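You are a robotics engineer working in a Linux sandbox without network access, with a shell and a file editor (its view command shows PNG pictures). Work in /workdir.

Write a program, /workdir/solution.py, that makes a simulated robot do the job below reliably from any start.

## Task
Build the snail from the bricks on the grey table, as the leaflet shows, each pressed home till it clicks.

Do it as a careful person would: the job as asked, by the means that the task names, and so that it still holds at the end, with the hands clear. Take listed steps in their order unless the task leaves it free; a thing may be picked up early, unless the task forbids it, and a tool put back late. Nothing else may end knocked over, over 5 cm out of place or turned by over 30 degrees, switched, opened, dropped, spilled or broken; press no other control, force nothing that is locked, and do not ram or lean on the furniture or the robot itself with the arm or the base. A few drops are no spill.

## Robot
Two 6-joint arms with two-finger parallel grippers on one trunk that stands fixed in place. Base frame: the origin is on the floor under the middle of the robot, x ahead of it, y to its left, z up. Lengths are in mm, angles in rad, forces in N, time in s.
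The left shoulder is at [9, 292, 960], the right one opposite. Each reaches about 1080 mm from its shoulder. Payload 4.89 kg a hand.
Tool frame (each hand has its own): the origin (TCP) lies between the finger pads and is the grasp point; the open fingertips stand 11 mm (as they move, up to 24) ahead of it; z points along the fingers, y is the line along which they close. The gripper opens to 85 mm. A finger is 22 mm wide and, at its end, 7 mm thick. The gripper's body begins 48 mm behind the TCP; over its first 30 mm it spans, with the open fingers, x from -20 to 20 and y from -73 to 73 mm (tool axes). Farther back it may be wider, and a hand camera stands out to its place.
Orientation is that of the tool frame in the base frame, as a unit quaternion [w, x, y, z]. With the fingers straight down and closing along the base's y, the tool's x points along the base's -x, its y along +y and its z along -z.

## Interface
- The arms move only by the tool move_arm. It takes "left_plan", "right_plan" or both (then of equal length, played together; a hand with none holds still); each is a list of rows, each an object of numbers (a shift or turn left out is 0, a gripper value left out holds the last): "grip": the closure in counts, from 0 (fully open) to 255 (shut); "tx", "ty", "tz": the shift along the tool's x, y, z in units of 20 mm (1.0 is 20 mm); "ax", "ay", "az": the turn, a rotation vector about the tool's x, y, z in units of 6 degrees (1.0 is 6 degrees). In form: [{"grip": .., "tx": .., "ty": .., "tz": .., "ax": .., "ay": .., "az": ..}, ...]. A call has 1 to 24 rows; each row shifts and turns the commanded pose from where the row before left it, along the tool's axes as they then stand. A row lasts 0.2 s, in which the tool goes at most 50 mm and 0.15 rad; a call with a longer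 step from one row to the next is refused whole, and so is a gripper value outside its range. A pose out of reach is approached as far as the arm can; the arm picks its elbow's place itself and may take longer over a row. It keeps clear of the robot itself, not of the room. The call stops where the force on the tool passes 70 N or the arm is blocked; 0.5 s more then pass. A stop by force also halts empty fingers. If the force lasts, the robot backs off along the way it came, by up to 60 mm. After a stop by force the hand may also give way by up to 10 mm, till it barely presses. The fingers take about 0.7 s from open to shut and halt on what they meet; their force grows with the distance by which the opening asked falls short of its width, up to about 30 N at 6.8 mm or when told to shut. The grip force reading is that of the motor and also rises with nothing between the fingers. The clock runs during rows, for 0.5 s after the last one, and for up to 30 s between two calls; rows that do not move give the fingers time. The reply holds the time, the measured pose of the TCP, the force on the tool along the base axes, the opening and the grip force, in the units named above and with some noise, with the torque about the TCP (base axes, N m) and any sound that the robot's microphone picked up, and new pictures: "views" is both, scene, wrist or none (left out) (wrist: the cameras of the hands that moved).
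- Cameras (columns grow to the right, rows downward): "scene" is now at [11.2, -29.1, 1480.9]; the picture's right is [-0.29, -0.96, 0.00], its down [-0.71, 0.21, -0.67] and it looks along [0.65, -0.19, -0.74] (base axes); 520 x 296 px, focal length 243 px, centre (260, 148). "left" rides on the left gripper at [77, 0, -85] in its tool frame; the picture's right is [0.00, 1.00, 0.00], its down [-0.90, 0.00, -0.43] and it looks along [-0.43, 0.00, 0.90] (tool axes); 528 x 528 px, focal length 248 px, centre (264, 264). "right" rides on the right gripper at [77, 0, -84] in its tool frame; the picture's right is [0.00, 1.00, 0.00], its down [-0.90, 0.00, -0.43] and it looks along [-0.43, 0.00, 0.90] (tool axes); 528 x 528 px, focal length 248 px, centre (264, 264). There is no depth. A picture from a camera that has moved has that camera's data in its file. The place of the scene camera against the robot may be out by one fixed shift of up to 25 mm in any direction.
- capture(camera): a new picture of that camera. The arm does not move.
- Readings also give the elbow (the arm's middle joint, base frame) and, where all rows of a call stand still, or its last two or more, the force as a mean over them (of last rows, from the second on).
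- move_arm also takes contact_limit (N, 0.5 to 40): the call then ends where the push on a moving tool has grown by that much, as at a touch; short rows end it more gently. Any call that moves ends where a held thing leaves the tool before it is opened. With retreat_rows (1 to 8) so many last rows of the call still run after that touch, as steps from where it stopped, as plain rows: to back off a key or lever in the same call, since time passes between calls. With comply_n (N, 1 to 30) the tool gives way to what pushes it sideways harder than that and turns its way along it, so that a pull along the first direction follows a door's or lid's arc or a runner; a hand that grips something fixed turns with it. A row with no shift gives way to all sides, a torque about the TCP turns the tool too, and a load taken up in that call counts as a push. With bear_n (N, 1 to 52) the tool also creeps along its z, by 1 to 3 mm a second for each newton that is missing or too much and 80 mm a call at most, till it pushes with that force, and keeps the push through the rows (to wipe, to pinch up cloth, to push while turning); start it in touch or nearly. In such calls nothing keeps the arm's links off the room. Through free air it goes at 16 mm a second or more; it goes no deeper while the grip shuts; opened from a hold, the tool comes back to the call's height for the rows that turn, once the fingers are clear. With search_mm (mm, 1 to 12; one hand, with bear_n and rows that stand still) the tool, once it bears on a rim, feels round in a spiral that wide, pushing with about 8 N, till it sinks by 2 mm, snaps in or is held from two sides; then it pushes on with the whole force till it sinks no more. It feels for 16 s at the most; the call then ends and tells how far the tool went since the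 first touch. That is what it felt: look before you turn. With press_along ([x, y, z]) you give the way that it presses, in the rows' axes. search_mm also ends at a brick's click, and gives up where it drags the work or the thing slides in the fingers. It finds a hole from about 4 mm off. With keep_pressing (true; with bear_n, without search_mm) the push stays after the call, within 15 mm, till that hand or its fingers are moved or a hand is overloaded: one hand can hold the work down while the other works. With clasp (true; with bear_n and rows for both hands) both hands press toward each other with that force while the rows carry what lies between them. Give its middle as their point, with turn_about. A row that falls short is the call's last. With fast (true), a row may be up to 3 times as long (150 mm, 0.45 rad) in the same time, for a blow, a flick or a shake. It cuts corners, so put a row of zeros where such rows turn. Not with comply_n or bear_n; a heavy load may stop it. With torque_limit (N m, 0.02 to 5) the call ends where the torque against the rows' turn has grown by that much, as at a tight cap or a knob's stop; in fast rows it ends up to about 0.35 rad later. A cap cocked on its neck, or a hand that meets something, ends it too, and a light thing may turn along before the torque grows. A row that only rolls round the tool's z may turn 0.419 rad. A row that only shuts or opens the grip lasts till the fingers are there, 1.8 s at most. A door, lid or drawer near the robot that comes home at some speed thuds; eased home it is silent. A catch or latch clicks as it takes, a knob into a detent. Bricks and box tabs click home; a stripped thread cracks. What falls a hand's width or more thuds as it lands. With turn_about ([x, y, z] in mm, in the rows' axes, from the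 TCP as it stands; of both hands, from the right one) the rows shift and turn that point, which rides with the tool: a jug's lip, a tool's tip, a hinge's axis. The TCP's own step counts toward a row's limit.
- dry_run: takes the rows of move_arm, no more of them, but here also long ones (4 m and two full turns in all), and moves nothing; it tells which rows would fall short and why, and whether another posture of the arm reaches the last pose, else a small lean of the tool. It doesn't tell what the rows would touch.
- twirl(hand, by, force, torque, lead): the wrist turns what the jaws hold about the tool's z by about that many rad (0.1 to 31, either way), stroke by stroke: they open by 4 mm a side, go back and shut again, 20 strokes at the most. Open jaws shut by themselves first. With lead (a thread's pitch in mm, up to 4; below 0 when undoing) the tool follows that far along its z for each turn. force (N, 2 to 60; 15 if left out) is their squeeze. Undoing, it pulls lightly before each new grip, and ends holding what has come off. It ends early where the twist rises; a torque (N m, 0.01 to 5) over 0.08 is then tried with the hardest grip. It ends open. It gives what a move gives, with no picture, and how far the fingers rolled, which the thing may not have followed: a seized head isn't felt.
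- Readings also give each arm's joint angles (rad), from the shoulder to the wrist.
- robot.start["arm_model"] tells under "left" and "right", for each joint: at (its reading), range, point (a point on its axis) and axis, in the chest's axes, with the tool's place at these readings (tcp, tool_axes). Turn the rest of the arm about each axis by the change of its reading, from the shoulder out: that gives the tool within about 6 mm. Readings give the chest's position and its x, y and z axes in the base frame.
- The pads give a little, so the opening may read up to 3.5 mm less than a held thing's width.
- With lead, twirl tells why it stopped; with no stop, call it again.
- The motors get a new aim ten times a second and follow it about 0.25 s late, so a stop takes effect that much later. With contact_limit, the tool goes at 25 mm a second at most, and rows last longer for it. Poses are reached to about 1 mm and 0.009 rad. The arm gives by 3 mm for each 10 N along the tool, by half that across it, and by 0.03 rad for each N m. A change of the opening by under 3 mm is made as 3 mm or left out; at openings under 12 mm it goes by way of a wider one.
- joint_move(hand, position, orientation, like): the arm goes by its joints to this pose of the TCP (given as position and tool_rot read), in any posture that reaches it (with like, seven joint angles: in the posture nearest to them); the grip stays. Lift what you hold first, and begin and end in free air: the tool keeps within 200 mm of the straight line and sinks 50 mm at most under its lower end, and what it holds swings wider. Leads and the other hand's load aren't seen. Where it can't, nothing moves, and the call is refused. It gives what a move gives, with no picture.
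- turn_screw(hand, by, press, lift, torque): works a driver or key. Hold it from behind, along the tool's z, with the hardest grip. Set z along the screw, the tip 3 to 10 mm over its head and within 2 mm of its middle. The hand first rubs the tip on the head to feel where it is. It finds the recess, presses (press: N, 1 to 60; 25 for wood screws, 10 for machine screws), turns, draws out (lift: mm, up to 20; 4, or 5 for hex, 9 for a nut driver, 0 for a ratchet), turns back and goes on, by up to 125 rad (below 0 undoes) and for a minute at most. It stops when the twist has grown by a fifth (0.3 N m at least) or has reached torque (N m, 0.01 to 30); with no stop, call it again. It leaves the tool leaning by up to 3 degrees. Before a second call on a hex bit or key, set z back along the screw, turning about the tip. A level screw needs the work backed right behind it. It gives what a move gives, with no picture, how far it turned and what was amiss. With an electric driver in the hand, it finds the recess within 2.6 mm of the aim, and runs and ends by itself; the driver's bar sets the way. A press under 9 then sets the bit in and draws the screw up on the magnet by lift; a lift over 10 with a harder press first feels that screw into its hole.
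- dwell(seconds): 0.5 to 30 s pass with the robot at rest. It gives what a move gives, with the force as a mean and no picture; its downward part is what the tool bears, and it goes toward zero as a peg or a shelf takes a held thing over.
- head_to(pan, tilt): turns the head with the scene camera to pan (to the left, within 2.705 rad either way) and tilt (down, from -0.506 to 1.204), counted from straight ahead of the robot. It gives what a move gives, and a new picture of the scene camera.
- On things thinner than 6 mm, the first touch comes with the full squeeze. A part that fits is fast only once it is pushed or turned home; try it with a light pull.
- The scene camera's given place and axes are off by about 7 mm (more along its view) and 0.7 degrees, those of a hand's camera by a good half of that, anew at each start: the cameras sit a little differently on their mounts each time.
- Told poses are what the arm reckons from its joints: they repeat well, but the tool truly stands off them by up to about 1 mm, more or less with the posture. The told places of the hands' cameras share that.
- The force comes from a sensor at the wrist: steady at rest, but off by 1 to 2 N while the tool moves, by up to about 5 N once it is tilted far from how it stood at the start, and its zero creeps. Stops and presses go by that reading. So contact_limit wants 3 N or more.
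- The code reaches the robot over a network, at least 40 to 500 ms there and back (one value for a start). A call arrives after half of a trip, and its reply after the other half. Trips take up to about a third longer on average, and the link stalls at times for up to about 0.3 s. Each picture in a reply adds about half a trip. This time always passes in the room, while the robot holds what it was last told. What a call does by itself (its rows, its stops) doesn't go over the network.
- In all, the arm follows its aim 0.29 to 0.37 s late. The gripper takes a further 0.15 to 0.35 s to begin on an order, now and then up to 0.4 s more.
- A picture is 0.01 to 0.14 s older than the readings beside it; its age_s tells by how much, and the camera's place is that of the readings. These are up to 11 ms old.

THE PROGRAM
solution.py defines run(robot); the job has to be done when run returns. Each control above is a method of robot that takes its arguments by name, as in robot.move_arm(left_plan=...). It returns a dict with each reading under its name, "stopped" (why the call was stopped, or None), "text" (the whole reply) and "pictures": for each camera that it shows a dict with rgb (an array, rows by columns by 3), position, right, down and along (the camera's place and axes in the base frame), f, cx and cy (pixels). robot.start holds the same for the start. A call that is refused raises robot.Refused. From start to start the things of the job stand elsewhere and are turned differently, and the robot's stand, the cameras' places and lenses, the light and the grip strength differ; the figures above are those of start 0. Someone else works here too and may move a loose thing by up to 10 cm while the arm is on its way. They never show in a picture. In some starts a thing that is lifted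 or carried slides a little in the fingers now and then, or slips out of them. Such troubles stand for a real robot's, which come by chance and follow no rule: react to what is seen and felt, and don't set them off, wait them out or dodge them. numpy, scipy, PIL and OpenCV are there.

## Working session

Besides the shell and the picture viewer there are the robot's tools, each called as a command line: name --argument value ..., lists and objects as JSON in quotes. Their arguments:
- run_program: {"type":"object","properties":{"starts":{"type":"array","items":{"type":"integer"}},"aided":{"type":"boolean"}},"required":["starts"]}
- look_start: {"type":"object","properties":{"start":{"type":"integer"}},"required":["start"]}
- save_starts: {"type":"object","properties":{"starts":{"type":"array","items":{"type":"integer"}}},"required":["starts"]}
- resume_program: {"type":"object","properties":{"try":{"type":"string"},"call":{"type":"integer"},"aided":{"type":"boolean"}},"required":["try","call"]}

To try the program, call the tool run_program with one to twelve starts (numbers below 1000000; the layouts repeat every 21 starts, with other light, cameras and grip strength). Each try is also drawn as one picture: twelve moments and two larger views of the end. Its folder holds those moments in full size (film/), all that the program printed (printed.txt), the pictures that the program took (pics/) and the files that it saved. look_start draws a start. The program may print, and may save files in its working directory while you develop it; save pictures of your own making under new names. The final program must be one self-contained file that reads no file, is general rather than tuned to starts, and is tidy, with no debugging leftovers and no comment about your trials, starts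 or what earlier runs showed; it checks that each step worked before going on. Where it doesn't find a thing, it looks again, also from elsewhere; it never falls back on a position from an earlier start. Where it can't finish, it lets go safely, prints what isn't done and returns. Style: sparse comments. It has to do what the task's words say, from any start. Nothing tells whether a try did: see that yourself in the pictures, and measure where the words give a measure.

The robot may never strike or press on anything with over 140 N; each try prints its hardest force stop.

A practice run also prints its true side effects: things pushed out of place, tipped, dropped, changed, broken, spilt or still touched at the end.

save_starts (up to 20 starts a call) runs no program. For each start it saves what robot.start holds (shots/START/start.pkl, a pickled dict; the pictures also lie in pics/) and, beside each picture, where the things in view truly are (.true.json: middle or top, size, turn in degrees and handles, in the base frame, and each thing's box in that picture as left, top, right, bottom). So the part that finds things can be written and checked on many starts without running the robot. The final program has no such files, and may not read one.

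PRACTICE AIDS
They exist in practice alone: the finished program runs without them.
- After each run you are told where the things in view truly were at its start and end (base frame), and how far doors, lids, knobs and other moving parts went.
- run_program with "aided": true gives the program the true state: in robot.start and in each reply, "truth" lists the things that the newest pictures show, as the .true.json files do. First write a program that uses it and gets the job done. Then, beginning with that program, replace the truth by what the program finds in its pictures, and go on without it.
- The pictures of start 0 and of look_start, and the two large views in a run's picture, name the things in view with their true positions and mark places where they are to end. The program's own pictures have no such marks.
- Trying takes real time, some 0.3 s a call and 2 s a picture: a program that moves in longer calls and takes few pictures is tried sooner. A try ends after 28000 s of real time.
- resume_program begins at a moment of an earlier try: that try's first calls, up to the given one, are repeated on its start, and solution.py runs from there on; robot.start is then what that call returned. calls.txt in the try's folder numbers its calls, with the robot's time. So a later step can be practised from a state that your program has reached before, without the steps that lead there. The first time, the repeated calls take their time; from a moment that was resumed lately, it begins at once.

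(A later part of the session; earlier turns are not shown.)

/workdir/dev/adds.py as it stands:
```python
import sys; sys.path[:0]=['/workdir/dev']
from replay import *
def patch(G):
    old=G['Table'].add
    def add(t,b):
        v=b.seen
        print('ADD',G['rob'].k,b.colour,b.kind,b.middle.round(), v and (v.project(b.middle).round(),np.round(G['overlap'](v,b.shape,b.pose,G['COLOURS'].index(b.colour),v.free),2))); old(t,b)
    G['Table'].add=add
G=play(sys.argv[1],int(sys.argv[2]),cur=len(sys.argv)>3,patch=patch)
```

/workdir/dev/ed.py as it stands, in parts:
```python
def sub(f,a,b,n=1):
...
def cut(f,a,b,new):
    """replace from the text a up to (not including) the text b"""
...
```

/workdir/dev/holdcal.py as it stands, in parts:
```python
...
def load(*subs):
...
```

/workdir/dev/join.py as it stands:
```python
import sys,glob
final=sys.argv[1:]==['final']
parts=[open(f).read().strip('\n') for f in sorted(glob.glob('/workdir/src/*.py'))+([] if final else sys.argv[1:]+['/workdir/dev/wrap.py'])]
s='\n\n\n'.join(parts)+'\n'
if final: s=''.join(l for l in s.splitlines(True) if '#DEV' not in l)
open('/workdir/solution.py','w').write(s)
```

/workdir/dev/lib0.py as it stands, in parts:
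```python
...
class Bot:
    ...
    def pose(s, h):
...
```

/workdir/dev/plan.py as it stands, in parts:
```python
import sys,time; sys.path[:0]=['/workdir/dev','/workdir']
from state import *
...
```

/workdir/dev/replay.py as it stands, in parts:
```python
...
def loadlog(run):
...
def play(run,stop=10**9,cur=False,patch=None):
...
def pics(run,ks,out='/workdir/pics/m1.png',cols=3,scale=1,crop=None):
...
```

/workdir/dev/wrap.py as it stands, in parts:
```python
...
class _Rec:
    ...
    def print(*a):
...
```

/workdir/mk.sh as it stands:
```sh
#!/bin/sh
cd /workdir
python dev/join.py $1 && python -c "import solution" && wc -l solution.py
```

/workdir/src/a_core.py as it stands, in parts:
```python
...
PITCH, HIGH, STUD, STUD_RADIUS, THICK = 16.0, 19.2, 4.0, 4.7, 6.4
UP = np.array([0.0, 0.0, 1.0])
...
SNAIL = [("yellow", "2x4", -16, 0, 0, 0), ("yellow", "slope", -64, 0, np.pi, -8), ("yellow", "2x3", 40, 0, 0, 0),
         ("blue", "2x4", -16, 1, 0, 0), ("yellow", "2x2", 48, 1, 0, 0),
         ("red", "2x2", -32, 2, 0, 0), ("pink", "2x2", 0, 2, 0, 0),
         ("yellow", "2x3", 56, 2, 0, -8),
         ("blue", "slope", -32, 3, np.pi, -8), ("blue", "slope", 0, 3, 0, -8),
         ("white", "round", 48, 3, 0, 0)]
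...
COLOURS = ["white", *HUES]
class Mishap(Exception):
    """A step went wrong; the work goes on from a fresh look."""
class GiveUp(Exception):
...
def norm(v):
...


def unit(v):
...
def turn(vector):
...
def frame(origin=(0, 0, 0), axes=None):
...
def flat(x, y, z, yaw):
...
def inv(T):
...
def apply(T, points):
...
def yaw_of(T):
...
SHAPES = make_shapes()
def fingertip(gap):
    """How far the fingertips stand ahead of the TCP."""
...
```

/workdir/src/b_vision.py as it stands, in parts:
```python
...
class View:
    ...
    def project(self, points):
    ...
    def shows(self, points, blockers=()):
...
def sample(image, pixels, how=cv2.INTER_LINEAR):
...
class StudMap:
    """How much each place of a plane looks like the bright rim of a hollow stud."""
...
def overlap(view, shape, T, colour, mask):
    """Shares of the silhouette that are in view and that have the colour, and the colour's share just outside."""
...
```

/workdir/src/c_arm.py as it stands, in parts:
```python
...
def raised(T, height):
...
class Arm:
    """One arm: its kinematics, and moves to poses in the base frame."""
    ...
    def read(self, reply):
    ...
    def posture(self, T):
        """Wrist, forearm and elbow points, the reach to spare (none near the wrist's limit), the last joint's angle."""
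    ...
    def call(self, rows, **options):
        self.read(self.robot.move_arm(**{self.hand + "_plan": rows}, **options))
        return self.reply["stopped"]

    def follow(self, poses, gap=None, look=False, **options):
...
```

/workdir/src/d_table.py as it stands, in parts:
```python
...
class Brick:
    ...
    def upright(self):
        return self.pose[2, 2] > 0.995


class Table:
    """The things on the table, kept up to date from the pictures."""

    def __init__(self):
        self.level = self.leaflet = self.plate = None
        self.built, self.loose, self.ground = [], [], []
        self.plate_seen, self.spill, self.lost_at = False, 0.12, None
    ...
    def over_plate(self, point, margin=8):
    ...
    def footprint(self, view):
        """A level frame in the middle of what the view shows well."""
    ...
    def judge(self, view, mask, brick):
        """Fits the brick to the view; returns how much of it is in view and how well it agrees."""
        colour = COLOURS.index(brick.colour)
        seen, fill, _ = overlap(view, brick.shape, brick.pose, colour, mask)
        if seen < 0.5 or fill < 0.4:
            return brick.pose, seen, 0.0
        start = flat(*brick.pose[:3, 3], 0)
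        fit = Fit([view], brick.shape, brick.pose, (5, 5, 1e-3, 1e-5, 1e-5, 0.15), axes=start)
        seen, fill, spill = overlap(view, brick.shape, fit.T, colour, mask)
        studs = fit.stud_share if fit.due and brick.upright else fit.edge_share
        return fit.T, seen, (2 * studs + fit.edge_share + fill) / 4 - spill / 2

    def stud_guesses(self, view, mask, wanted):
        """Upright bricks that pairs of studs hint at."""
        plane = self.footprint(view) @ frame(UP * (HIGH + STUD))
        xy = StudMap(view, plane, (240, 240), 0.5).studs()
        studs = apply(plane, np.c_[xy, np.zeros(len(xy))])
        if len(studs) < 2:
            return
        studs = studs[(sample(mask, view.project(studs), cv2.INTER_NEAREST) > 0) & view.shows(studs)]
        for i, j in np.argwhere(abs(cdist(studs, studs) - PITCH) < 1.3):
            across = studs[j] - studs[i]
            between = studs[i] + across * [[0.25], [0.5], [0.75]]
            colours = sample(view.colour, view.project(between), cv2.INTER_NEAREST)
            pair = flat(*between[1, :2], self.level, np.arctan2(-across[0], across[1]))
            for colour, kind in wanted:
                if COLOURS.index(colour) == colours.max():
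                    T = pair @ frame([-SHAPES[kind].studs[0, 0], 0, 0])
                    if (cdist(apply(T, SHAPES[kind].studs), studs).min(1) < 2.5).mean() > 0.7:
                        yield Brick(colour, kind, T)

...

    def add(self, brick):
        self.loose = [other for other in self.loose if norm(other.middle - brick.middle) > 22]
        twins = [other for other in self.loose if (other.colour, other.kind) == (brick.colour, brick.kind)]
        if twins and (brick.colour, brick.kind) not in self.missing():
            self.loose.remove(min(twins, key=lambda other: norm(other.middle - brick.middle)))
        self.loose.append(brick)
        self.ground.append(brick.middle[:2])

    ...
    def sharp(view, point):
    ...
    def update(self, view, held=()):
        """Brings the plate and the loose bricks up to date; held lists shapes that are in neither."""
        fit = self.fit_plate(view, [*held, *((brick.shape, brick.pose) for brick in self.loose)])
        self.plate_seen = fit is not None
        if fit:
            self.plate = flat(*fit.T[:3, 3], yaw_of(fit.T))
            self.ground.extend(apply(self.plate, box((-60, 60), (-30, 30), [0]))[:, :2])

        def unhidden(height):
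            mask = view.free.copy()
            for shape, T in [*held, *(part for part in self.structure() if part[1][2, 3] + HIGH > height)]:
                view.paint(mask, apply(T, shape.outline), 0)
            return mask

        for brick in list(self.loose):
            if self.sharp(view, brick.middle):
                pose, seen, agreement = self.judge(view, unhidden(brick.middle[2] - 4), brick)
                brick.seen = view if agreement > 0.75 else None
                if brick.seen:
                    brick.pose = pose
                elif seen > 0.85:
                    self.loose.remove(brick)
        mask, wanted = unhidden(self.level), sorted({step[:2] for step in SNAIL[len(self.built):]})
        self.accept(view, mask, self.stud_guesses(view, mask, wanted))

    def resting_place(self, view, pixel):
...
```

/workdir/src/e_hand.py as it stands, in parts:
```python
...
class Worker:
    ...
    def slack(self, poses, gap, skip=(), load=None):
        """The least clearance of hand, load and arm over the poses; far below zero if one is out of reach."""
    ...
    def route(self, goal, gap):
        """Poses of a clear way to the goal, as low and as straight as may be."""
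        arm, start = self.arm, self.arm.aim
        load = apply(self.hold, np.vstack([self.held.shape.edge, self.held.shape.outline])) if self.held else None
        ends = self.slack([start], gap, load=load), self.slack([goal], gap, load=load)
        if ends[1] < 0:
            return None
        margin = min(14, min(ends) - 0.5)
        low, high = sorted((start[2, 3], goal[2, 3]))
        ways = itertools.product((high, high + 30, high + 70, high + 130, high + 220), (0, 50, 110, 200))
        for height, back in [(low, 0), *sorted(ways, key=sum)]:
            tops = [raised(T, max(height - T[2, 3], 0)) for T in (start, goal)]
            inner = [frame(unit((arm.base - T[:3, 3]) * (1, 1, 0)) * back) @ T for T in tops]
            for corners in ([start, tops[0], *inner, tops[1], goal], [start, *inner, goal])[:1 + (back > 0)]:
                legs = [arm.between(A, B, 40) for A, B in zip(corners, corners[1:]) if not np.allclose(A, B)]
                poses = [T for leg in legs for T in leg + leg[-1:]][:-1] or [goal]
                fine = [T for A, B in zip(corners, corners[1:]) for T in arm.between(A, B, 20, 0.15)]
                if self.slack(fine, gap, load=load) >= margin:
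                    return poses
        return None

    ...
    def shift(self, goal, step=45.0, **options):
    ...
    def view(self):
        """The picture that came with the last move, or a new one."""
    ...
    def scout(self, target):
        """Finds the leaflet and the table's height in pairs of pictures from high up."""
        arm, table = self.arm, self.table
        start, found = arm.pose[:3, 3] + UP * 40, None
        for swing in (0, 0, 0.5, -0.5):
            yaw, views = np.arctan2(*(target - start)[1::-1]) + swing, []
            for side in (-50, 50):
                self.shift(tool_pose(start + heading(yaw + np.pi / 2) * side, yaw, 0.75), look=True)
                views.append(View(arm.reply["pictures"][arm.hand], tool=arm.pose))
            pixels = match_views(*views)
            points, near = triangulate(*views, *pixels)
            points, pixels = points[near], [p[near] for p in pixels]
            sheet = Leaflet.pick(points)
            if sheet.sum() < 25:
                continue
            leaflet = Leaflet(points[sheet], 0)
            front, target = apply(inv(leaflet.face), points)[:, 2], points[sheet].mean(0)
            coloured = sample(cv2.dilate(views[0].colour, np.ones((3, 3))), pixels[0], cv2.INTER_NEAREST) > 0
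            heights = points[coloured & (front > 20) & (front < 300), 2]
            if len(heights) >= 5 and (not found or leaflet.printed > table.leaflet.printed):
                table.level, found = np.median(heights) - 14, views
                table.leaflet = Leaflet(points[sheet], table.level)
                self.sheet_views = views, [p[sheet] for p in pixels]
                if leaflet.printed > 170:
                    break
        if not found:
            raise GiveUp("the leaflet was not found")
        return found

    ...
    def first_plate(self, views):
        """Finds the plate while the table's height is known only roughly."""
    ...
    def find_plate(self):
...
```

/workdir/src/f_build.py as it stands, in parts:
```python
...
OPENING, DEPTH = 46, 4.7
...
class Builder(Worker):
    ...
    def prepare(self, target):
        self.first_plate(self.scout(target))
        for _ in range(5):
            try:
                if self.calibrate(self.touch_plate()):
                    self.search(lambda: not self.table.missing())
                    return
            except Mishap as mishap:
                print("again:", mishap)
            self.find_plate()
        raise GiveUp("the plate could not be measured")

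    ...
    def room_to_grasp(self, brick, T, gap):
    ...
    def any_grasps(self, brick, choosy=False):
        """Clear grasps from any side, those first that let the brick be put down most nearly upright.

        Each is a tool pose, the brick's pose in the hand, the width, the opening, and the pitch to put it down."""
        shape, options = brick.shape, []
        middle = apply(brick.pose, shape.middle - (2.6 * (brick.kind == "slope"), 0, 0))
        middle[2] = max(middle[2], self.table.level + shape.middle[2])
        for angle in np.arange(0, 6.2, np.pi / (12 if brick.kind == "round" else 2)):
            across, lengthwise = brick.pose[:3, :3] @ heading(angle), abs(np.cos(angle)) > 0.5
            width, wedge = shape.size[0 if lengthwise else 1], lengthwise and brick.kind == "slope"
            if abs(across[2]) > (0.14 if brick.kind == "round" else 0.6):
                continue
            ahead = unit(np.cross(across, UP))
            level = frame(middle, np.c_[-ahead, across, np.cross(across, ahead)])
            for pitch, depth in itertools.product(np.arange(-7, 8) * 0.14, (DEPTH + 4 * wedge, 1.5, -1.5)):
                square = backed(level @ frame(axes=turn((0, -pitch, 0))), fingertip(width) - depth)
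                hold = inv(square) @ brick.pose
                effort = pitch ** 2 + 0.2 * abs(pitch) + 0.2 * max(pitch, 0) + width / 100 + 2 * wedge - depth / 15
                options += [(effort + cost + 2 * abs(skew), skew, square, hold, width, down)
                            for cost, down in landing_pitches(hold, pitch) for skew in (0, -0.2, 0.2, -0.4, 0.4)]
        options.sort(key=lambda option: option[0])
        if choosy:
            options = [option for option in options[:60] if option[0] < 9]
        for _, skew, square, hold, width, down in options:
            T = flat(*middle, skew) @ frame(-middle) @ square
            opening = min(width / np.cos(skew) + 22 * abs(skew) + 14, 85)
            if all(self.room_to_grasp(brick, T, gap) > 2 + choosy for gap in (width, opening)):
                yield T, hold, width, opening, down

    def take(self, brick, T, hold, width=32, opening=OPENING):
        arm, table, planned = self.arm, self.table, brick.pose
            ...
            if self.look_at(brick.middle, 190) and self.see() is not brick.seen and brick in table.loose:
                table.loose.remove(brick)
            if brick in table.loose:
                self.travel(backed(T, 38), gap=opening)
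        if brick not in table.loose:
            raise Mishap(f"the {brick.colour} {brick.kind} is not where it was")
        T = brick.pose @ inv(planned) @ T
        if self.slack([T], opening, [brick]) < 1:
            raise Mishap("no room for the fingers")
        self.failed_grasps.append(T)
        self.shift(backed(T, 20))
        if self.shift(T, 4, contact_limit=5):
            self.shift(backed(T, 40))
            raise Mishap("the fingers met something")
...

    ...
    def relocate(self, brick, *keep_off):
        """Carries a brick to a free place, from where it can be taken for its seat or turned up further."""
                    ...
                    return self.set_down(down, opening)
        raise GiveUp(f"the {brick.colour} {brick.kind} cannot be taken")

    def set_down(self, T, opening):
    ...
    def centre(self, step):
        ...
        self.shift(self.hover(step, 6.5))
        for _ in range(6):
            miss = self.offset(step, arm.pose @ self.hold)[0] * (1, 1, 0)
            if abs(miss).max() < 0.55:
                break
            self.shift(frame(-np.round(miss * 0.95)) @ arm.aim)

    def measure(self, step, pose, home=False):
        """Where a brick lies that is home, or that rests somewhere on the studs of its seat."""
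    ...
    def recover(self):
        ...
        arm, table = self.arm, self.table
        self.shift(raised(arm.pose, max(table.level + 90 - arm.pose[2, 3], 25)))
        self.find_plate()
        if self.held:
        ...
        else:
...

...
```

View /workdir/pics/m1.png

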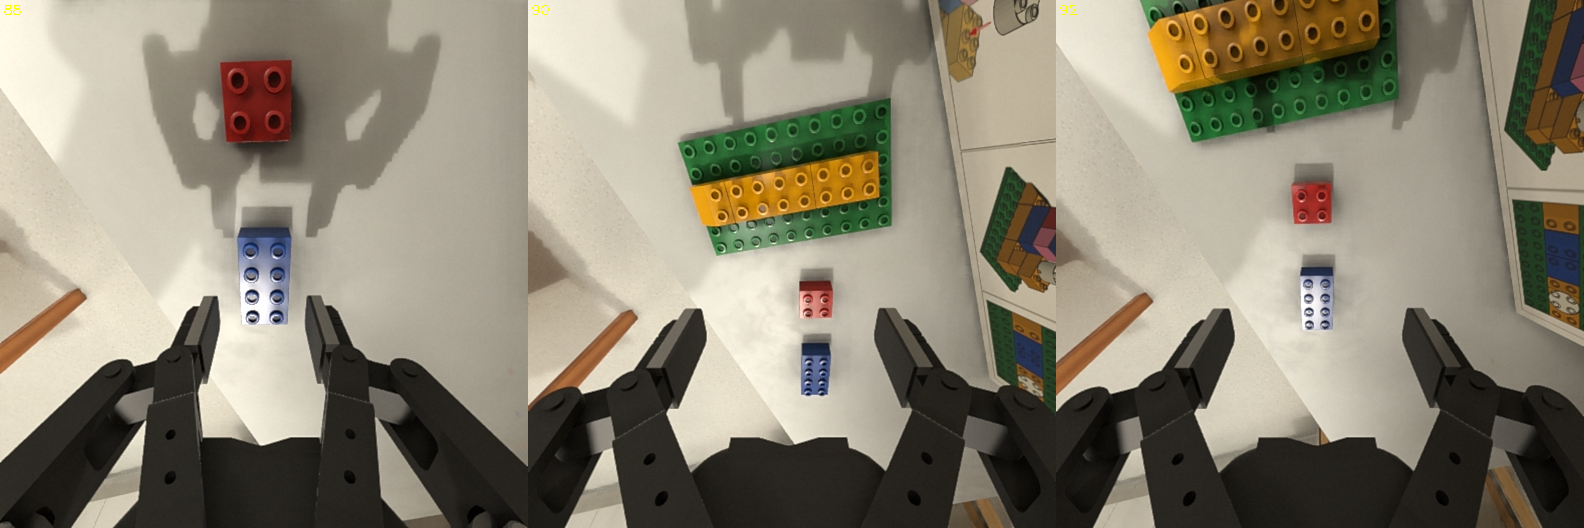

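```bash
cd /workdir && cat dev/ed.py && cp -r src /tmp/src_before22fix && python - <<'E'
import sys; sys.path[:0]=['/workdir/dev']
from ed import *
cut('d','    def stud_guesses(self, view, mask, wanted):','    def add(self, brick):','''    def loose_studs(self, view, mask):
        """The studs that the view shows at the height of an upright brick."""
        plane = self.footprint(view) @ frame(UP * (HIGH + STUD))
        xy = StudMap(view, plane, (240, 240), 0.5).studs()
        studs = apply(plane, np.c_[xy, np.zeros(len(xy))])
        if len(studs):
            studs = studs[(sample(mask, view.project(studs), cv2.INTER_NEAREST) > 0) & view.shows(studs)]
        return studs

    def stud_guesses(self, view, studs):
        """Upright bricks that pairs of studs hint at."""
        wanted = sorted({step[:2] for step in SNAIL[len(self.built):]})
        for i, j in np.argwhere(abs(cdist(studs, studs) - PITCH) < 1.3):
            across = studs[j] - studs[i]
            between = studs[i] + across * [[0.25], [0.5], [0.75]]
            colours = sample(view.colour, view.project(between), cv2.INTER_NEAREST)
            pair = flat(*between[1, :2], self.level, np.arctan2(-across[0], across[1]))
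            for colour, kind in wanted:
                if COLOURS.index(colour) == colours.max():
                    brick = Brick(colour, kind, pair @ frame([-SHAPES[kind].studs[0, 0], 0, 0]))
                    found, lacking, beside = brick.count_studs(studs)
                    if lacking < 0.4 * found and beside < 2:
                        yield brick

    def accept(self, view, mask):
        """Takes the best of the guesses in, as far as they stand the test and beat the bricks known there."""
        ranked, studs = [], self.loose_studs(view, mask)
        for brick in [*self.loose, *self.stud_guesses(view, studs)] if len(studs) else []:
            seen, fill, spill = overlap(view, brick.shape, brick.pose, COLOURS.index(brick.colour), mask)
            merit = brick.count_studs(studs) @ (1, -1, -1) + 2 * fill - 6 * spill
            if brick.seen is view:
                ranked.append((merit + (1.5 if brick.upright else 30), brick))
            elif (brick not in self.loose and seen > 0.85 and fill > 0.6 and spill < self.spill
                  and self.sharp(view, brick.middle) and not self.over_plate(brick.middle)):
                ranked.append((merit, brick))
        taken = []
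        for _, brick in sorted(ranked, key=lambda entry: -entry[0]):
            if brick.seen is not view and all(norm(brick.middle - other.middle) > 28 for other in taken):
                brick.pose, _, agreement = self.judge(view, mask, brick)
                if agreement > 0.8:
                    brick.seen = view
                    self.add(brick)
            taken += [brick] * (brick.seen is view)

''')
sub('d','''        mask, wanted = unhidden(self.level), sorted({step[:2] for step in SNAIL[len(self.built):]})
        self.accept(view, mask, self.stud_guesses(view, mask, wanted))
''','''        self.accept(view, unhidden(self.level))
''')
sub('d','''        return self.pose[2, 2] > 0.995

''','''        return self.pose[2, 2] > 0.995

    def count_studs(self, studs):
        """How many of its own are among the studs, how many are not, and how many more lie one pitch beside it."""
        distances = cdist(apply(self.pose, self.shape.studs), studs)
        found = (distances.min(1) < 2.5).sum()
        return np.array([found, len(distances) - found, (abs(distances.min(0) - PITCH) < 1.5).sum()])

''')
sub('d','if seen < 0.5 or fill < 0.4:','if seen < 0.5 or fill < (0.15 if brick.upright else 0.4):')
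sub('c','''        return self.reply["stopped"]
''','''        short = "hand out of reach" in self.reply.get("text", "")
        return self.reply["stopped"] or ("it fell short of its aim" if short else None)
''')
sub('e','''        start, found = arm.pose[:3, 3] + UP * 40, None
''','''        out = (arm.pose[:3, 3] - arm.base) * (1, 1, 0)
        start, found = np.r_[(arm.base + unit(out) * np.clip(norm(out), 470, 560))[:2], arm.pose[2, 3] + 40], None
''')
sub('e','margin = min(14, min(ends) - 0.5)','margin = min(14.5, *(end for end in ends if end > -1e3)) - 0.5')
sub('f','''        self.first_plate(self.scout(target))
        for _ in range(5):
            try:
                if self.calibrate''','''        for _ in range(6):
            try:
                if self.table.plate is None:
                    self.first_plate(self.scout(target))
                else:
                    self.find_plate()
                if self.calibrate''')
sub('f','''                print("again:", mishap)
            self.find_plate()
''','''                print("again:", mishap)
''')
sub('f','''        self.shift(raised(arm.pose, max(table.level + 90 - arm.pose[2, 3], 25)))
''','''        with contextlib.suppress(Mishap):
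            self.shift(raised(arm.pose, max(table.level + 90 - arm.pose[2, 3], 25)))
''')
E
./mk.sh; python - <<'E'
import sys,glob,pickle; sys.path[:0]=['/workdir','/workdir/dev']
import numpy as np, solution as S
from scipy.spatial.transform import Rotation
class R: pass
lo=[]
for d in sorted(glob.glob('runs/01[89]*')+glob.glob('runs/02*')):
    log=pickle.load(open(d+'/log.pkl','rb')); h='left' if 'left_plan' in log[2][1] else 'right'
    r=R(); r.start=log[0][2]; arm=S.Arm(r,h); sp=[]
    for n,k,x in log[2:]:
        if h+'_position' in x:
            arm.read(x); ch=arm.posture(arm.pose)[0]; sp.append(np.linalg.norm(ch[2]-arm.base))
    lo.append((round(min(sp[:2])),round(min(sp[2:])),round(max(sp))))
print(lo)
E
python - <<'E'
import pickle
print(pickle.load(open('/workdir/shots/0/start.pkl','rb'))['text'][:300] if __import__('os').path.exists('/workdir/shots/0/start.pkl') else '')
E
```

```text
def sub(f,a,b,n=1):
    f='/workdir/src/'+{'a':'a_core','b':'b_vision','c':'c_arm','d':'d_table','e':'e_hand','f':'f_build'}[f]+'.py'
    s=open(f).read(); assert s.count(a)>=1,(f,a); open(f,'w').write(s.replace(a,b,n))
def cut(f,a,b,new):
    """replace from the text a up to (not including) the text b"""
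    f='/workdir/src/'+{'a':'a_core','b':'b_vision','c':'c_arm','d':'d_table','e':'e_hand','f':'f_build'}[f]+'.py'
    s=open(f).read(); i=s.index(a); j=s.index(b,i+1) if b else len(s); open(f,'w').write(s[:i]+new+s[j:])
1730 solution.py
[(209, 396, 809), (344, 377, 807), (271, 385, 810), (278, 397, 811), (360, 393, 810), (403, 302, 810), (348, 397, 812), (311, 477, 811), (237, 426, 803), (294, 447, 814), (413, 383, 800), (222, 449, 810), (310, 460, 810), (209, 396, 809), (299, 391, 813), (309, 431, 812), (278, 396, 811), (402, 386, 809), (311, 447, 814), (210, 396, 810), (299, 389, 810), (403, 385, 813), (434, 376, 812), (356, 388, 811), (378, 306, 812), (286, 421, 795), (246, 369, 808), (364, 346, 812), (416, 393, 814), (330, 388, 808), (346, 349, 817), (231, 431, 814), (313, 339, 813), (323, 447, 810), (398, 344, 814), (251, 369, 811), (316, 384, 814), (364, 446, 811), (239, 217, 258), (270, 409, 810)]
time_s: 0.0
left_position: [555.1, 76.5, 1084.7]
left_tool_rot: [0.001, 0.001, 1.0, 0.001]
left_wrist_force: [0.0, 0.0, 0.0]
left_moment: [0.0, 0.0, 0.0]
left_finger_gap: 85.2
left_grasp_force: 0.0
left_joint angles: [0.384, 0.232, 0.0, 1.459, 1.693, 1.573, 0.382]
left_elbow: [148.0, 377.1, 1374.2]
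```

```bash
cd /workdir && (python dev/adds.py 22:69 89 cur 2>&1 | grep "ADD\|again\|take\|DIV" | cut -c1-120 | tail -22) ; cat dev/e8.py; ls dev
```

```text
ADD 4 yellow 2x3 [ 878. -353.  749.] (array([111., 113.]), array([1., 1., 0.]))
ADD 4 white round [ 618. -208.  749.] (array([413., 312.]), array([1., 1., 0.]))
ADD 11 yellow 2x3 [ 876. -355.  752.] (array([213., 350.]), array([1., 1., 0.]))
ADD 11 red 2x2 [ 831. -407.  752.] (array([112., 216.]), array([1.  , 0.91, 0.  ]))
ADD 12 yellow 2x4 [ 962. -419.  752.] (array([399., 248.]), array([1., 1., 0.]))
ADD 13 blue 2x4 [ 871. -496.  752.] (array([162., 206.]), array([1.  , 0.99, 0.  ]))
ADD 15 yellow 2x2 [ 561. -182.  752.] (array([ 72., 237.]), array([1., 1., 0.]))
ADD 15 white round [ 616. -209.  752.] (array([132., 211.]), array([1., 1., 0.]))
ADD 15 blue slope [ 687. -175.  752.] (array([139., 108.]), array([1., 1., 0.]))
ADD 16 yellow slope [ 483. -141.  752.] (array([172., 252.]), array([1., 1., 0.]))
ADD 16 blue slope [ 583. -112.  752.] (array([214., 136.]), array([1., 1., 0.]))
ADD 17 pink 2x2 [574. -13. 752.] (array([414.,  82.]), array([1., 1., 0.]))
ADD 22 yellow 2x3 [755.   1. 752.] (array([292., 181.]), array([1., 1., 0.]))
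 take yellow 2x4 75.2
 take yellow slope 121.7
 take yellow 2x3 151.4
DIVERGED at 61 move_arm move_arm
    if n!=name or set(k)!=set(kw): print('DIVERGED at',s.k,n,name); raise End()
DIVERGED at 64 move_arm move_arm
DIVERGED at 65 move_arm move_arm

_seat = Builder.seat
def _dropping(B, step):
    t, arm = B.table, B.arm
    if not hasattr(B, 'rng'): B.rng, B.dropped = np.random.default_rng(int(abs(t.plate[0, 3]) * 100)), set()
    rng, n = B.rng, len(t.built)
    if n in B.dropped or n < 2: return _seat(B, step)
    B.dropped.add(n)
    if n < 10 and rng.random() < 0.45: return _seat(B, step)
    mode = rng.choice(['tilt', 'roll', 'plate', 'edge', 'struct', 'struct'])
    spots = B.free_spots(B.held)
    for k in range(300):
        yaw = rng.uniform(-3, 3); p = spots[rng.integers(len(spots))]; h = 60 + 19 * max(s.layer for s in t.built)
        if mode == 'tilt': T = tool_pose(p + UP * 55, yaw, rng.choice([-1, 1]) * 1.03)
        if mode == 'roll': T = tool_pose(p + UP * 70, yaw, 0, rng.choice([-1, 1]) * 1.0)
        if mode == 'plate': T = tool_pose(apply(t.plate, [rng.uniform(-60, 60), rng.choice([-36, 36]), h + 30]), yaw)
        if mode == 'edge': T = tool_pose(apply(t.plate, [rng.uniform(-60, 60), rng.choice([-50, 50]), h + 30]), yaw)
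        if mode == 'struct': T = tool_pose(apply(t.plate, [rng.uniform(-60, 60), rng.uniform(-22, 22), h + 40]), yaw)
        if B.slack([T], 75) > 10 and B.route(T, 75): break
    else: return _seat(B, step)
    B.travel(T); arm.grip(75); print('DROP', mode, step)
    B.lose()
Builder.seat = _dropping
adds.py
bias.py
bias2.py
cal0.py
cases.py
dump.py
e1.py
e10.py
e2.py
e3.py
e4.py
e5.py
e6.py
e7.py
e8.py
e9.py
ed.py
fv.py
holdcal.py
holdcal2.py
holds
holds.py
ht.py
idt.py
join.py
lib0.py
mont.py
plan.py
q.py
replay.py
sol_010.py
state.py
t1.py
t2.py
t3.py
t4.py
t5.py
tab.py
truth.py
wrap.py
```

```bash
cd /workdir && ./mk.sh dev/e8.py && (python dev/adds.py 22:69 89 cur 2>&1 | grep "ADD\|again\|take\|DIV" | cut -c1-120 | tail -8); cat dev/state.py | head -40
```

```text
1754 solution.py
 take yellow 2x4 75.2
 take yellow slope 121.7
 take yellow 2x3 151.4
again: the yellow 2x3 left the fingers
ADD 70 yellow 2x3 [ 798. -293.  772.] None
 take yellow 2x3 186.4
 take blue 2x4 224.2
  File "sol", line 1320, in take
import sys; sys.path[:0]=['/workdir/dev','/workdir']
from replay import *
import solution as S
from mont import mont
def state(run,k):
    """current-code Builder with the state that the try had at call k"""
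    def patch(G): G['print']=lambda *a:None; G['Builder'].withdraw=lambda s:None
    G=play(run,k,patch=patch); O=G['B']; log=G['rob'].log
    class R: start=log[0][2]
    B=S.Builder(R,O.arm.hand); t,o=B.table,O.table
    B.mount=O.mount; t.level,t.plate,t.ground,t.lost_at=o.level,o.plate,list(o.ground),o.lost_at
    t.leaflet=object.__new__(S.Leaflet); t.leaflet.__dict__.update(o.leaflet.__dict__)
    for a,b in zip(B.steps,O.steps): a.pose=b.pose
    t.built=B.steps[:len(o.built)]; t.loose=[S.Brick(b.colour,b.kind,b.pose) for b in o.loose]
    if O.held: B.held,B.hold=S.Brick(O.held.colour,O.held.kind,O.held.pose),O.hold
    def view(j):
        B.arm.read(rgb(log[j][2])); B.arm.aim=B.arm.pose; return B.view()
    B.arm.read(log[k][2]); B.arm.aim=B.arm.pose
    return B,view,log
```

```bash
cd /workdir && python - <<'E'
import sys; sys.path[:0]=['/workdir/dev']
from ed import *
sub('f','''        if brick not in table.loose:
            raise Mishap(f"the {brick.colour} {brick.kind} is not where it was")
        T = brick.pose @ inv(planned) @ T
        if self.slack([T], opening, [brick]) < 1:
            raise Mishap("no room for the fingers")
        self.failed_grasps.append(T)
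''','''        T = brick.pose @ inv(planned) @ T
        self.failed_grasps.append(T)
        if brick not in table.loose:
            raise Mishap(f"the {brick.colour} {brick.kind} is not where it was")
        if self.slack([T], opening, [brick]) < 1:
            raise Mishap("no room for the fingers")
''')
E
./mk.sh; tail -8 runs/022_start77/full.txt | cut -c1-200; python - <<'E'
import sys; sys.path[:0]=['/workdir/dev']
from replay import *
d,log=loadlog('22:77')
ks=[i for i,(n,k,r) in enumerate(log) if r.get('pictures')][-6:]
print(ks); pics('22:77',ks)
E
```

```text
1730 solution.py
187    measure True True (([0.45, 0.36, 0.01]), (0.58))
188  take pink 2x2 447.0
195 DROP plate pink 2x2
195 again: the pink 2x2 left the fingers
203    identify pink 0.75 None
218    identify pink 0.82 ('2x2', ([ 891.54, -547.85,  764.4 ]), (0.98))
218 stopped: the pink 2x2 cannot be taken
219 not built in: pink 2x2, yellow 2x3, blue slope, blue slope, white round
[213, 214, 215, 216, 217, 218]
```

View /workdir/pics/m1.png

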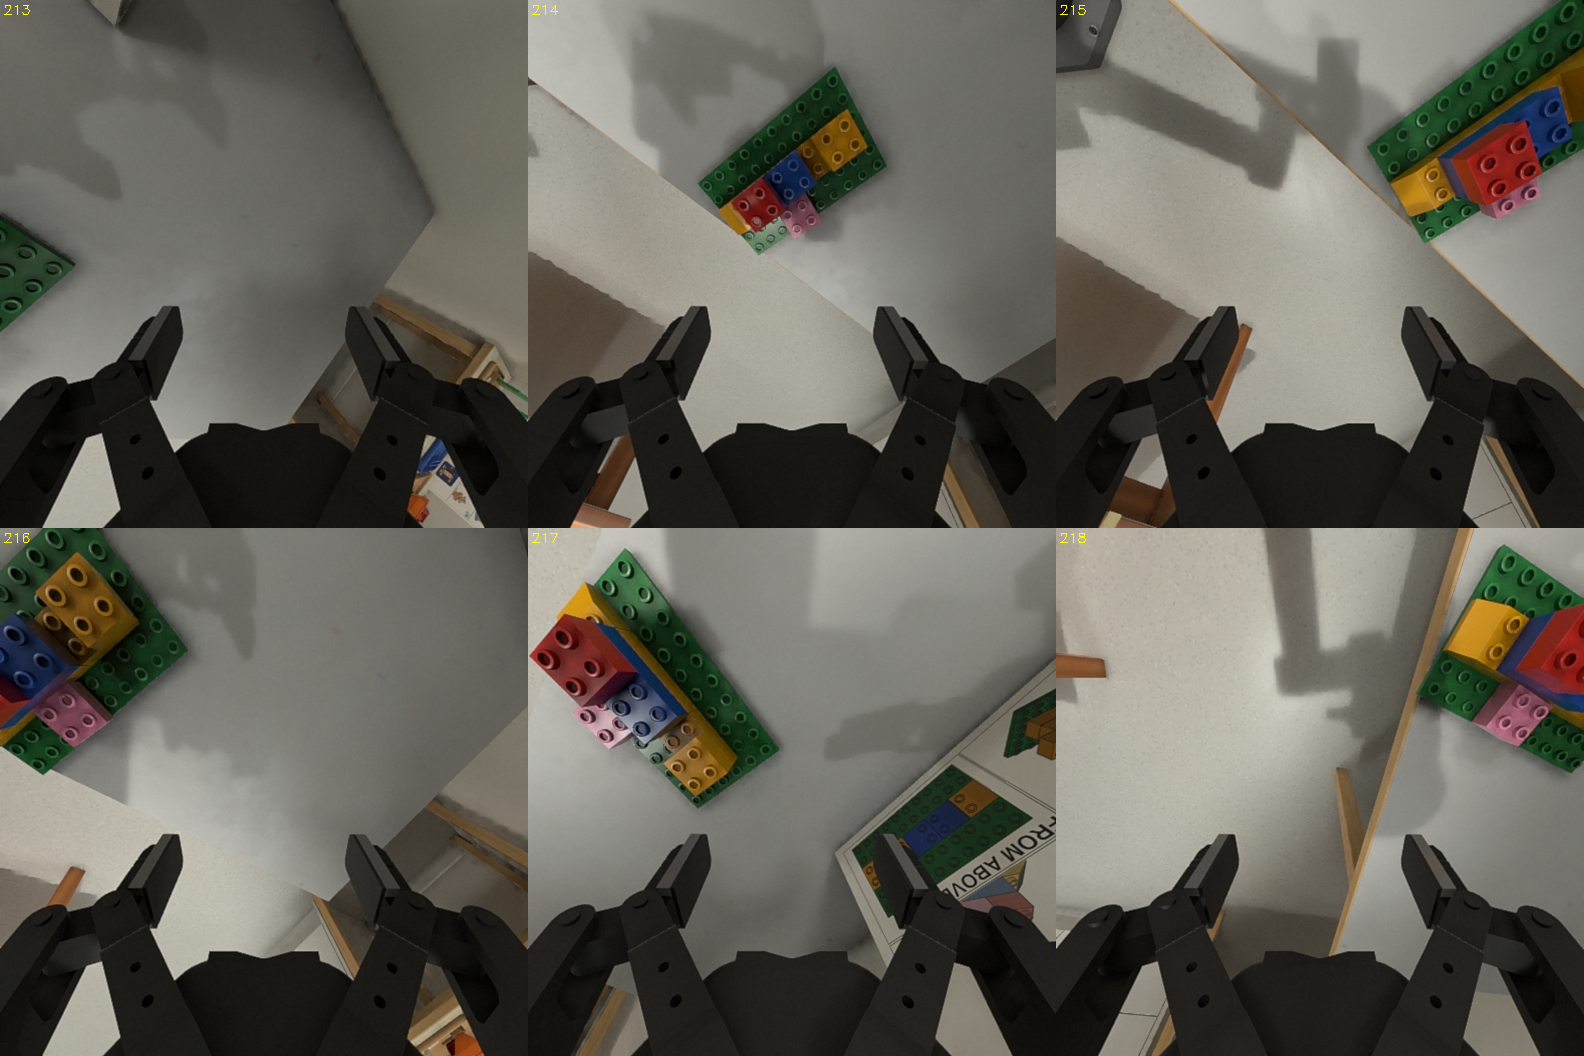

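```bash
cd /workdir && cat > /tmp/g77.py <<'E'
import sys,pickle; sys.path[:0]=['/workdir/dev','/workdir']
from replay import *
import solution as S, os
def patch(G):
    G['print']=lambda *a:None; G['Builder'].withdraw=lambda s:None
    src=open('/workdir/dev/e8.py').read()
G=play('22:77',218,patch=patch); O=G['B']; o=O.table
st=dict(start={k:v for k,v in G['rob'].log[0][2].items()},hand=O.arm.hand,mount=O.mount,level=o.level,plate=o.plate,ground=o.ground,leaf=o.leaflet.__dict__,steps=[s.pose for s in O.steps],n=len(o.built),loose=[(b.colour,b.kind,b.pose) for b in o.loose],last=G['rob'].log[218][2])
pickle.dump(st,open('/workdir/dev/st77.pkl','wb')); print(st['n'],[(a,b,c[:3,3].round()) for a,b,c in st['loose']])
E
time python /tmp/g77.py
```

```text
6 [('yellow', '2x3', array([ 731., -149.,  740.])), ('blue', 'slope', array([ 636., -117.,  740.])), ('white', 'round', array([448., -85., 740.])), ('blue', 'slope', array([531., -79., 740.])), ('pink', '2x2', array([ 890., -549.,  753.]))]
real	0m38.088s
user	0m38.408s
sys	0m1.524s
```

```bash
cd /workdir && cat > dev/st.py <<'E'
import sys,pickle; sys.path[:0]=['/workdir/dev','/workdir']
import numpy as np, solution as S
np.set_printoptions(precision=2,suppress=True,linewidth=200)
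def load(f='/workdir/dev/st77.pkl'):
    st=pickle.load(open(f,'rb'))
    class R: start=st['start']
    B=S.Builder(R,st['hand']); t=B.table
    B.mount=st['mount']; t.level,t.plate,t.ground=st['level'],st['plate'],st['ground']
    t.leaflet=object.__new__(S.Leaflet); t.leaflet.__dict__.update(st['leaf'])
    for a,b in zip(B.steps,st['steps']): a.pose=b
    t.built=B.steps[:st['n']]; t.loose=[S.Brick(*x) for x in st['loose']]
    B.arm.read(st['last']); B.arm.aim=B.arm.pose
    return B
E
python - <<'E'
import sys; sys.path[:0]=['/workdir/dev']
from st import *
B=load(); t=B.table; b=t.loose[-1]
print(S.inv(t.plate)@b.pose)
rec=[]
old=B.room_to_grasp
def r(brick,T,gap):
    v=old(brick,T,gap); L=S.inv(t.plate)@T; rec.append((round(v,1),round(gap),L[:3,3].round(),L[:3,2].round(2),L[:3,1].round(2))); return v
B.room_to_grasp=r
print(len(list(B.any_grasps(b))),len(rec), sum(x[0]<-100 for x in rec))
for x in sorted(rec,key=lambda x:-x[0])[:8]: print(x)
E
```

```text
[[ -0.98  -0.05   0.19 -17.03]
 [  0.04  -1.    -0.01 -33.05]
 [  0.19  -0.01   0.98  12.36]
 [  0.     0.     0.     1.  ]]
0 1800 746
(np.float64(1.2), 31, array([-11., -35.,  42.]), array([-0.21,  0.11, -0.97]), array([ 0.97,  0.15, -0.19]))
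(np.float64(1.2), 31, array([-11., -35.,  42.]), array([-0.21,  0.11, -0.97]), array([-0.97, -0.15,  0.19]))
(np.float64(-0.4), 31, array([ -9., -35.,  48.]), array([-0.23,  0.06, -0.97]), array([ 0.92,  0.34, -0.19]))
(np.float64(-0.4), 31, array([ -9., -35.,  48.]), array([-0.23,  0.06, -0.97]), array([-0.92, -0.34,  0.19]))
(np.float64(-0.6), 31, array([-11., -33.,  42.]), array([-0.19, -0.03, -0.98]), array([-0.97, -0.15,  0.19]))
(np.float64(-0.6), 31, array([-11., -33.,  42.]), array([-0.19, -0.03, -0.98]), array([ 0.97,  0.15, -0.19]))
(np.float64(-0.6), 31, array([-10., -35.,  45.]), array([-0.23,  0.06, -0.97]), array([ 0.92,  0.34, -0.19]))
(np.float64(-0.6), 31, array([-10., -35.,  45.]), array([-0.23,  0.06, -0.97]), array([-0.92, -0.34,  0.19]))
```

```bash
cd /workdir && python - <<'E'
import sys; sys.path[:0]=['/workdir/dev']
from st import *
B=load(); t=B.table; b=t.loose[-1]
print(t.plate[:3,3],np.degrees(S.yaw_of(t.plate)),t.leaflet.foot[:3,3],np.degrees(S.yaw_of(t.leaflet.foot)))
for pose in (b.pose, t.plate@S.flat(-16,-33,10.4,np.pi)):
  b.pose=pose
  rec=[]
  def r(brick,T,gap):
    v=S.Builder.room_to_grasp(B,brick,T,gap); L=S.inv(t.plate)@T; rec.append((round(float(v),1),round(gap),L[:3,3].round(),L[:3,2].round(2),L[:3,1].round(2),B.arm.posture(T)[1:])); return v
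  B.room_to_grasp=r
  print(len(list(B.any_grasps(b))))
  for x in sorted([x for x in rec if x[3][1]>0.2 and abs(x[4][1])<0.1],key=lambda x:-x[0])[:14:2]: print(x)
E
```

```text
[ 887.12 -511.76  740.67] 30.95332873845027 [ 896.81 -239.16  740.35] -44.87496319502928
0
(-1000.0, 31, array([-12., -39.,  41.]), array([-0.17,  0.28, -0.94]), array([ 0.98, -0.04, -0.19]), (np.float64(-7.303610253476222), np.float64(0.7666536094309021)))
(-1000.0, 31, array([-11., -39.,  44.]), array([-0.17,  0.28, -0.94]), array([ 0.98, -0.04, -0.19]), (np.float64(-8.64042031073734), np.float64(0.7664864507580114)))
(-1000.0, 31, array([-11., -39.,  44.]), array([-0.17,  0.28, -0.94]), array([-0.98,  0.04,  0.19]), (np.float64(-8.64042031073734), np.float64(-2.3751062028317818)))
(-1000.0, 31, array([-10., -40.,  47.]), array([-0.17,  0.28, -0.94]), array([ 0.98, -0.04, -0.19]), (np.float64(-9.902959988370412), np.float64(0.7663300862525416)))
(-1000.0, 31, array([-10., -40.,  47.]), array([-0.17,  0.28, -0.94]), array([-0.98,  0.04,  0.19]), (np.float64(-9.902959988370412), np.float64(-2.375262567337252)))
(-1000.0, 31, array([-12., -43.,  39.]), array([-0.14,  0.54, -0.83]), array([ 0.98, -0.04, -0.19]), (np.float64(-54.67796909276353), np.float64(0.6909955405206433)))
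(-1000.0, 31, array([-12., -43.,  39.]), array([-0.14,  0.54, -0.83]), array([-0.98,  0.04,  0.19]), (np.float64(-54.67796909276353), np.float64(-2.45059711306915)))
14
(7.7, 45, array([-16., -40.,  46.]), array([ 0.  ,  0.28, -0.96]), array([ 1., -0.,  0.]), (np.float64(31.139080906280924), np.float64(0.6429770708877551)))
(7.2, 31, array([-16., -40.,  46.]), array([ 0.  ,  0.28, -0.96]), array([ 1., -0.,  0.]), (np.float64(31.139080906280924), np.float64(0.6429770708877551)))
(6.8, 45, array([-16., -39.,  43.]), array([ 0.  ,  0.28, -0.96]), array([ 1., -0.,  0.]), (np.float64(32.00845536541863), np.float64(0.643551240745)))
(6.4, 31, array([-16., -39.,  43.]), array([ 0.  ,  0.28, -0.96]), array([ 1., -0.,  0.]), (np.float64(32.00845536541863), np.float64(0.643551240745)))
(5.7, 45, array([-16., -38.,  40.]), array([ 0.  ,  0.28, -0.96]), array([ 1., -0.,  0.]), (np.float64(32.92417990808735), np.float64(0.644164602848492)))
(4.0, 31, array([-16., -38.,  40.]), array([ 0.  ,  0.28, -0.96]), array([ 1., -0.,  0.]), (np.float64(32.92417990808735), np.float64(0.644164602848492)))
(-1000.0, 31, array([-16., -41.,  39.]), array([ 0.  ,  0.41, -0.91]), array([ 1., -0.,  0.]), (np.float64(5.627835520894337), np.float64(0.5970550638811677)))
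```

```bash
cd /workdir && python - <<'E'
import sys; sys.path[:0]=['/workdir/dev']
from ed import *
cut('f','            for pitch, depth in itertools.product(np.arange(-7, 8) * 0.14','    def take(self','''            skews = [UP * a for a in (0, -0.2, 0.2, -0.4, 0.4)] + [-ahead * across[2]] * int(0.1 < abs(across[2]) < 0.4)
            for pitch, depth, aside in itertools.product(np.arange(-7, 8) * 0.14, (DEPTH + 4 * wedge, 1.5, -1.5),
                                                         (0, -6, 6)):
                square = level @ frame([aside, 0, 0], turn((0, -pitch, 0))) @ frame(UP * (depth - fingertip(width)))
                hold = inv(square) @ brick.pose
                effort = pitch ** 2 + 0.2 * abs(pitch) + 0.2 * max(pitch, 0) + width / 100 + 2 * wedge - depth / 15
                options += [(effort + cost + 2 * norm(skew) + abs(aside), skew, square, hold, width, down)
                            for cost, down in landing_pitches(hold, pitch) for skew in skews]
        options.sort(key=lambda option: option[0])
        if choosy:
            options = [option for option in options[:60] if option[0] < 9]
        for _, skew, square, hold, width, down in options:
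            T = frame(middle, turn(skew)) @ frame(-middle) @ square
            opening = min(width / np.cos(norm(skew)) + 22 * norm(skew) + 14, 85)
            if all(self.room_to_grasp(brick, T, gap) > 2 + choosy for gap in (width, opening)):
                yield T, hold, width, opening, down

''')
sub('f','''        raise GiveUp(f"the {brick.colour} {brick.kind} cannot be taken")
''','''        table.loose.remove(brick)
        table.lost_at = brick.middle
        raise Mishap(f"there is no way to take the {brick.colour} {brick.kind}")
''')
E
./mk.sh; python - <<'E'
import sys,time; sys.path[:0]=['/workdir/dev']
from st import *
B=load(); t=B.table; b=t.loose[-1]
t0=time.time()
class Done(Exception): pass
def take(brick,T,*a): L=S.inv(t.plate)@T; print('take',L[:3,3],L[:3,2],L[:3,1],a[1:]); raise Done
B.take=take
try: B.relocate(b)
except Done: pass
print(time.time()-t0)
E
cat dev/plan.py | head -50
```

```text
1734 solution.py
relocate pink 2x2 0.98 pitch -0.28 -0.27 left 1.0 31
take [-14.99 -38.39  41.71] [ 0.01  0.28 -0.96] [ 1.   -0.05 -0.  ] (np.float64(31.2), np.float64(50.08626199416371))
0.20370149612426758
import sys,time; sys.path[:0]=['/workdir/dev','/workdir']
from state import *
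from solution import *
S.print=lambda *a:None
B,view,log=state(sys.argv[1],int(sys.argv[2])); t=B.table
rng=np.random.default_rng(int(sys.argv[3]))
def settle(shape,T):
    """rolls to the face that lies under the centre of mass"""
    c=apply(T,shape.corners.mean(0)); N=shape.planes[:,:3]@T[:3,:3].T; d=-(shape.planes[:,:3]@shape.corners.mean(0)+shape.planes[:,3])
    k=np.argmin(np.where(N[:,2]<-0.05,d/np.maximum(-N[:,2],1e-6),1e9)); n=N[k]
    R=turn(unit(np.cross(n,-UP))*np.arccos(np.clip(-n[2],-1,1)))@T[:3,:3]
    P=frame(c-R@shape.corners.mean(0),R); return raised(P,t.level-apply(P,shape.outline)[:,2].min())
B.take=lambda brick,T,hold,*a:(setattr(B,'held',brick),setattr(B,'hold',hold))
def down(T,o): b=B.held; B.held=None; b.pose=settle(b.shape,T@B.hold)
B.set_down=down
base=list(t.loose); built=list(t.built)
for n in range(int(sys.argv[4])):
    step=B.steps[rng.choice([k for k in (3,5,7,8,8,8,10) if k>=len(built)])]
    real=[b for b in base if (b.colour,b.kind)==(step.colour,step.kind)][0]
    b=Brick(step.colour,step.kind,real.pose); t.loose=[x for x in base if x is not real]+[b]
    b.pose=frame(t.plate[:3,3]+[*rng.uniform(-200,200,2),0]); spots=B.free_spots(b)
    b.pose=settle(b.shape,frame(spots[rng.integers(3)]+UP*30,Rotation.random(random_state=rng).as_matrix()))
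    hist=[round(float(b.pose[2,2]),2)]; t0=time.time(); res='LOOP'
    for i in range(6):
        if B.plain_grasps(b,step,B.seat_grips(step,t.plate)): res='ok'; break
        try: B.relocate(b)
        except GiveUp: res='GIVEUP'; break
        hist.append(round(float(b.pose[2,2]),2))
    print(res,step,hist,round(time.time()-t0),flush=True)
```

```bash
cd /workdir && sed -i 's/except GiveUp: res/except (GiveUp,Mishap): res/' dev/plan.py && ./mk.sh dev/e8.py
```

```text
1758 solution.py
```

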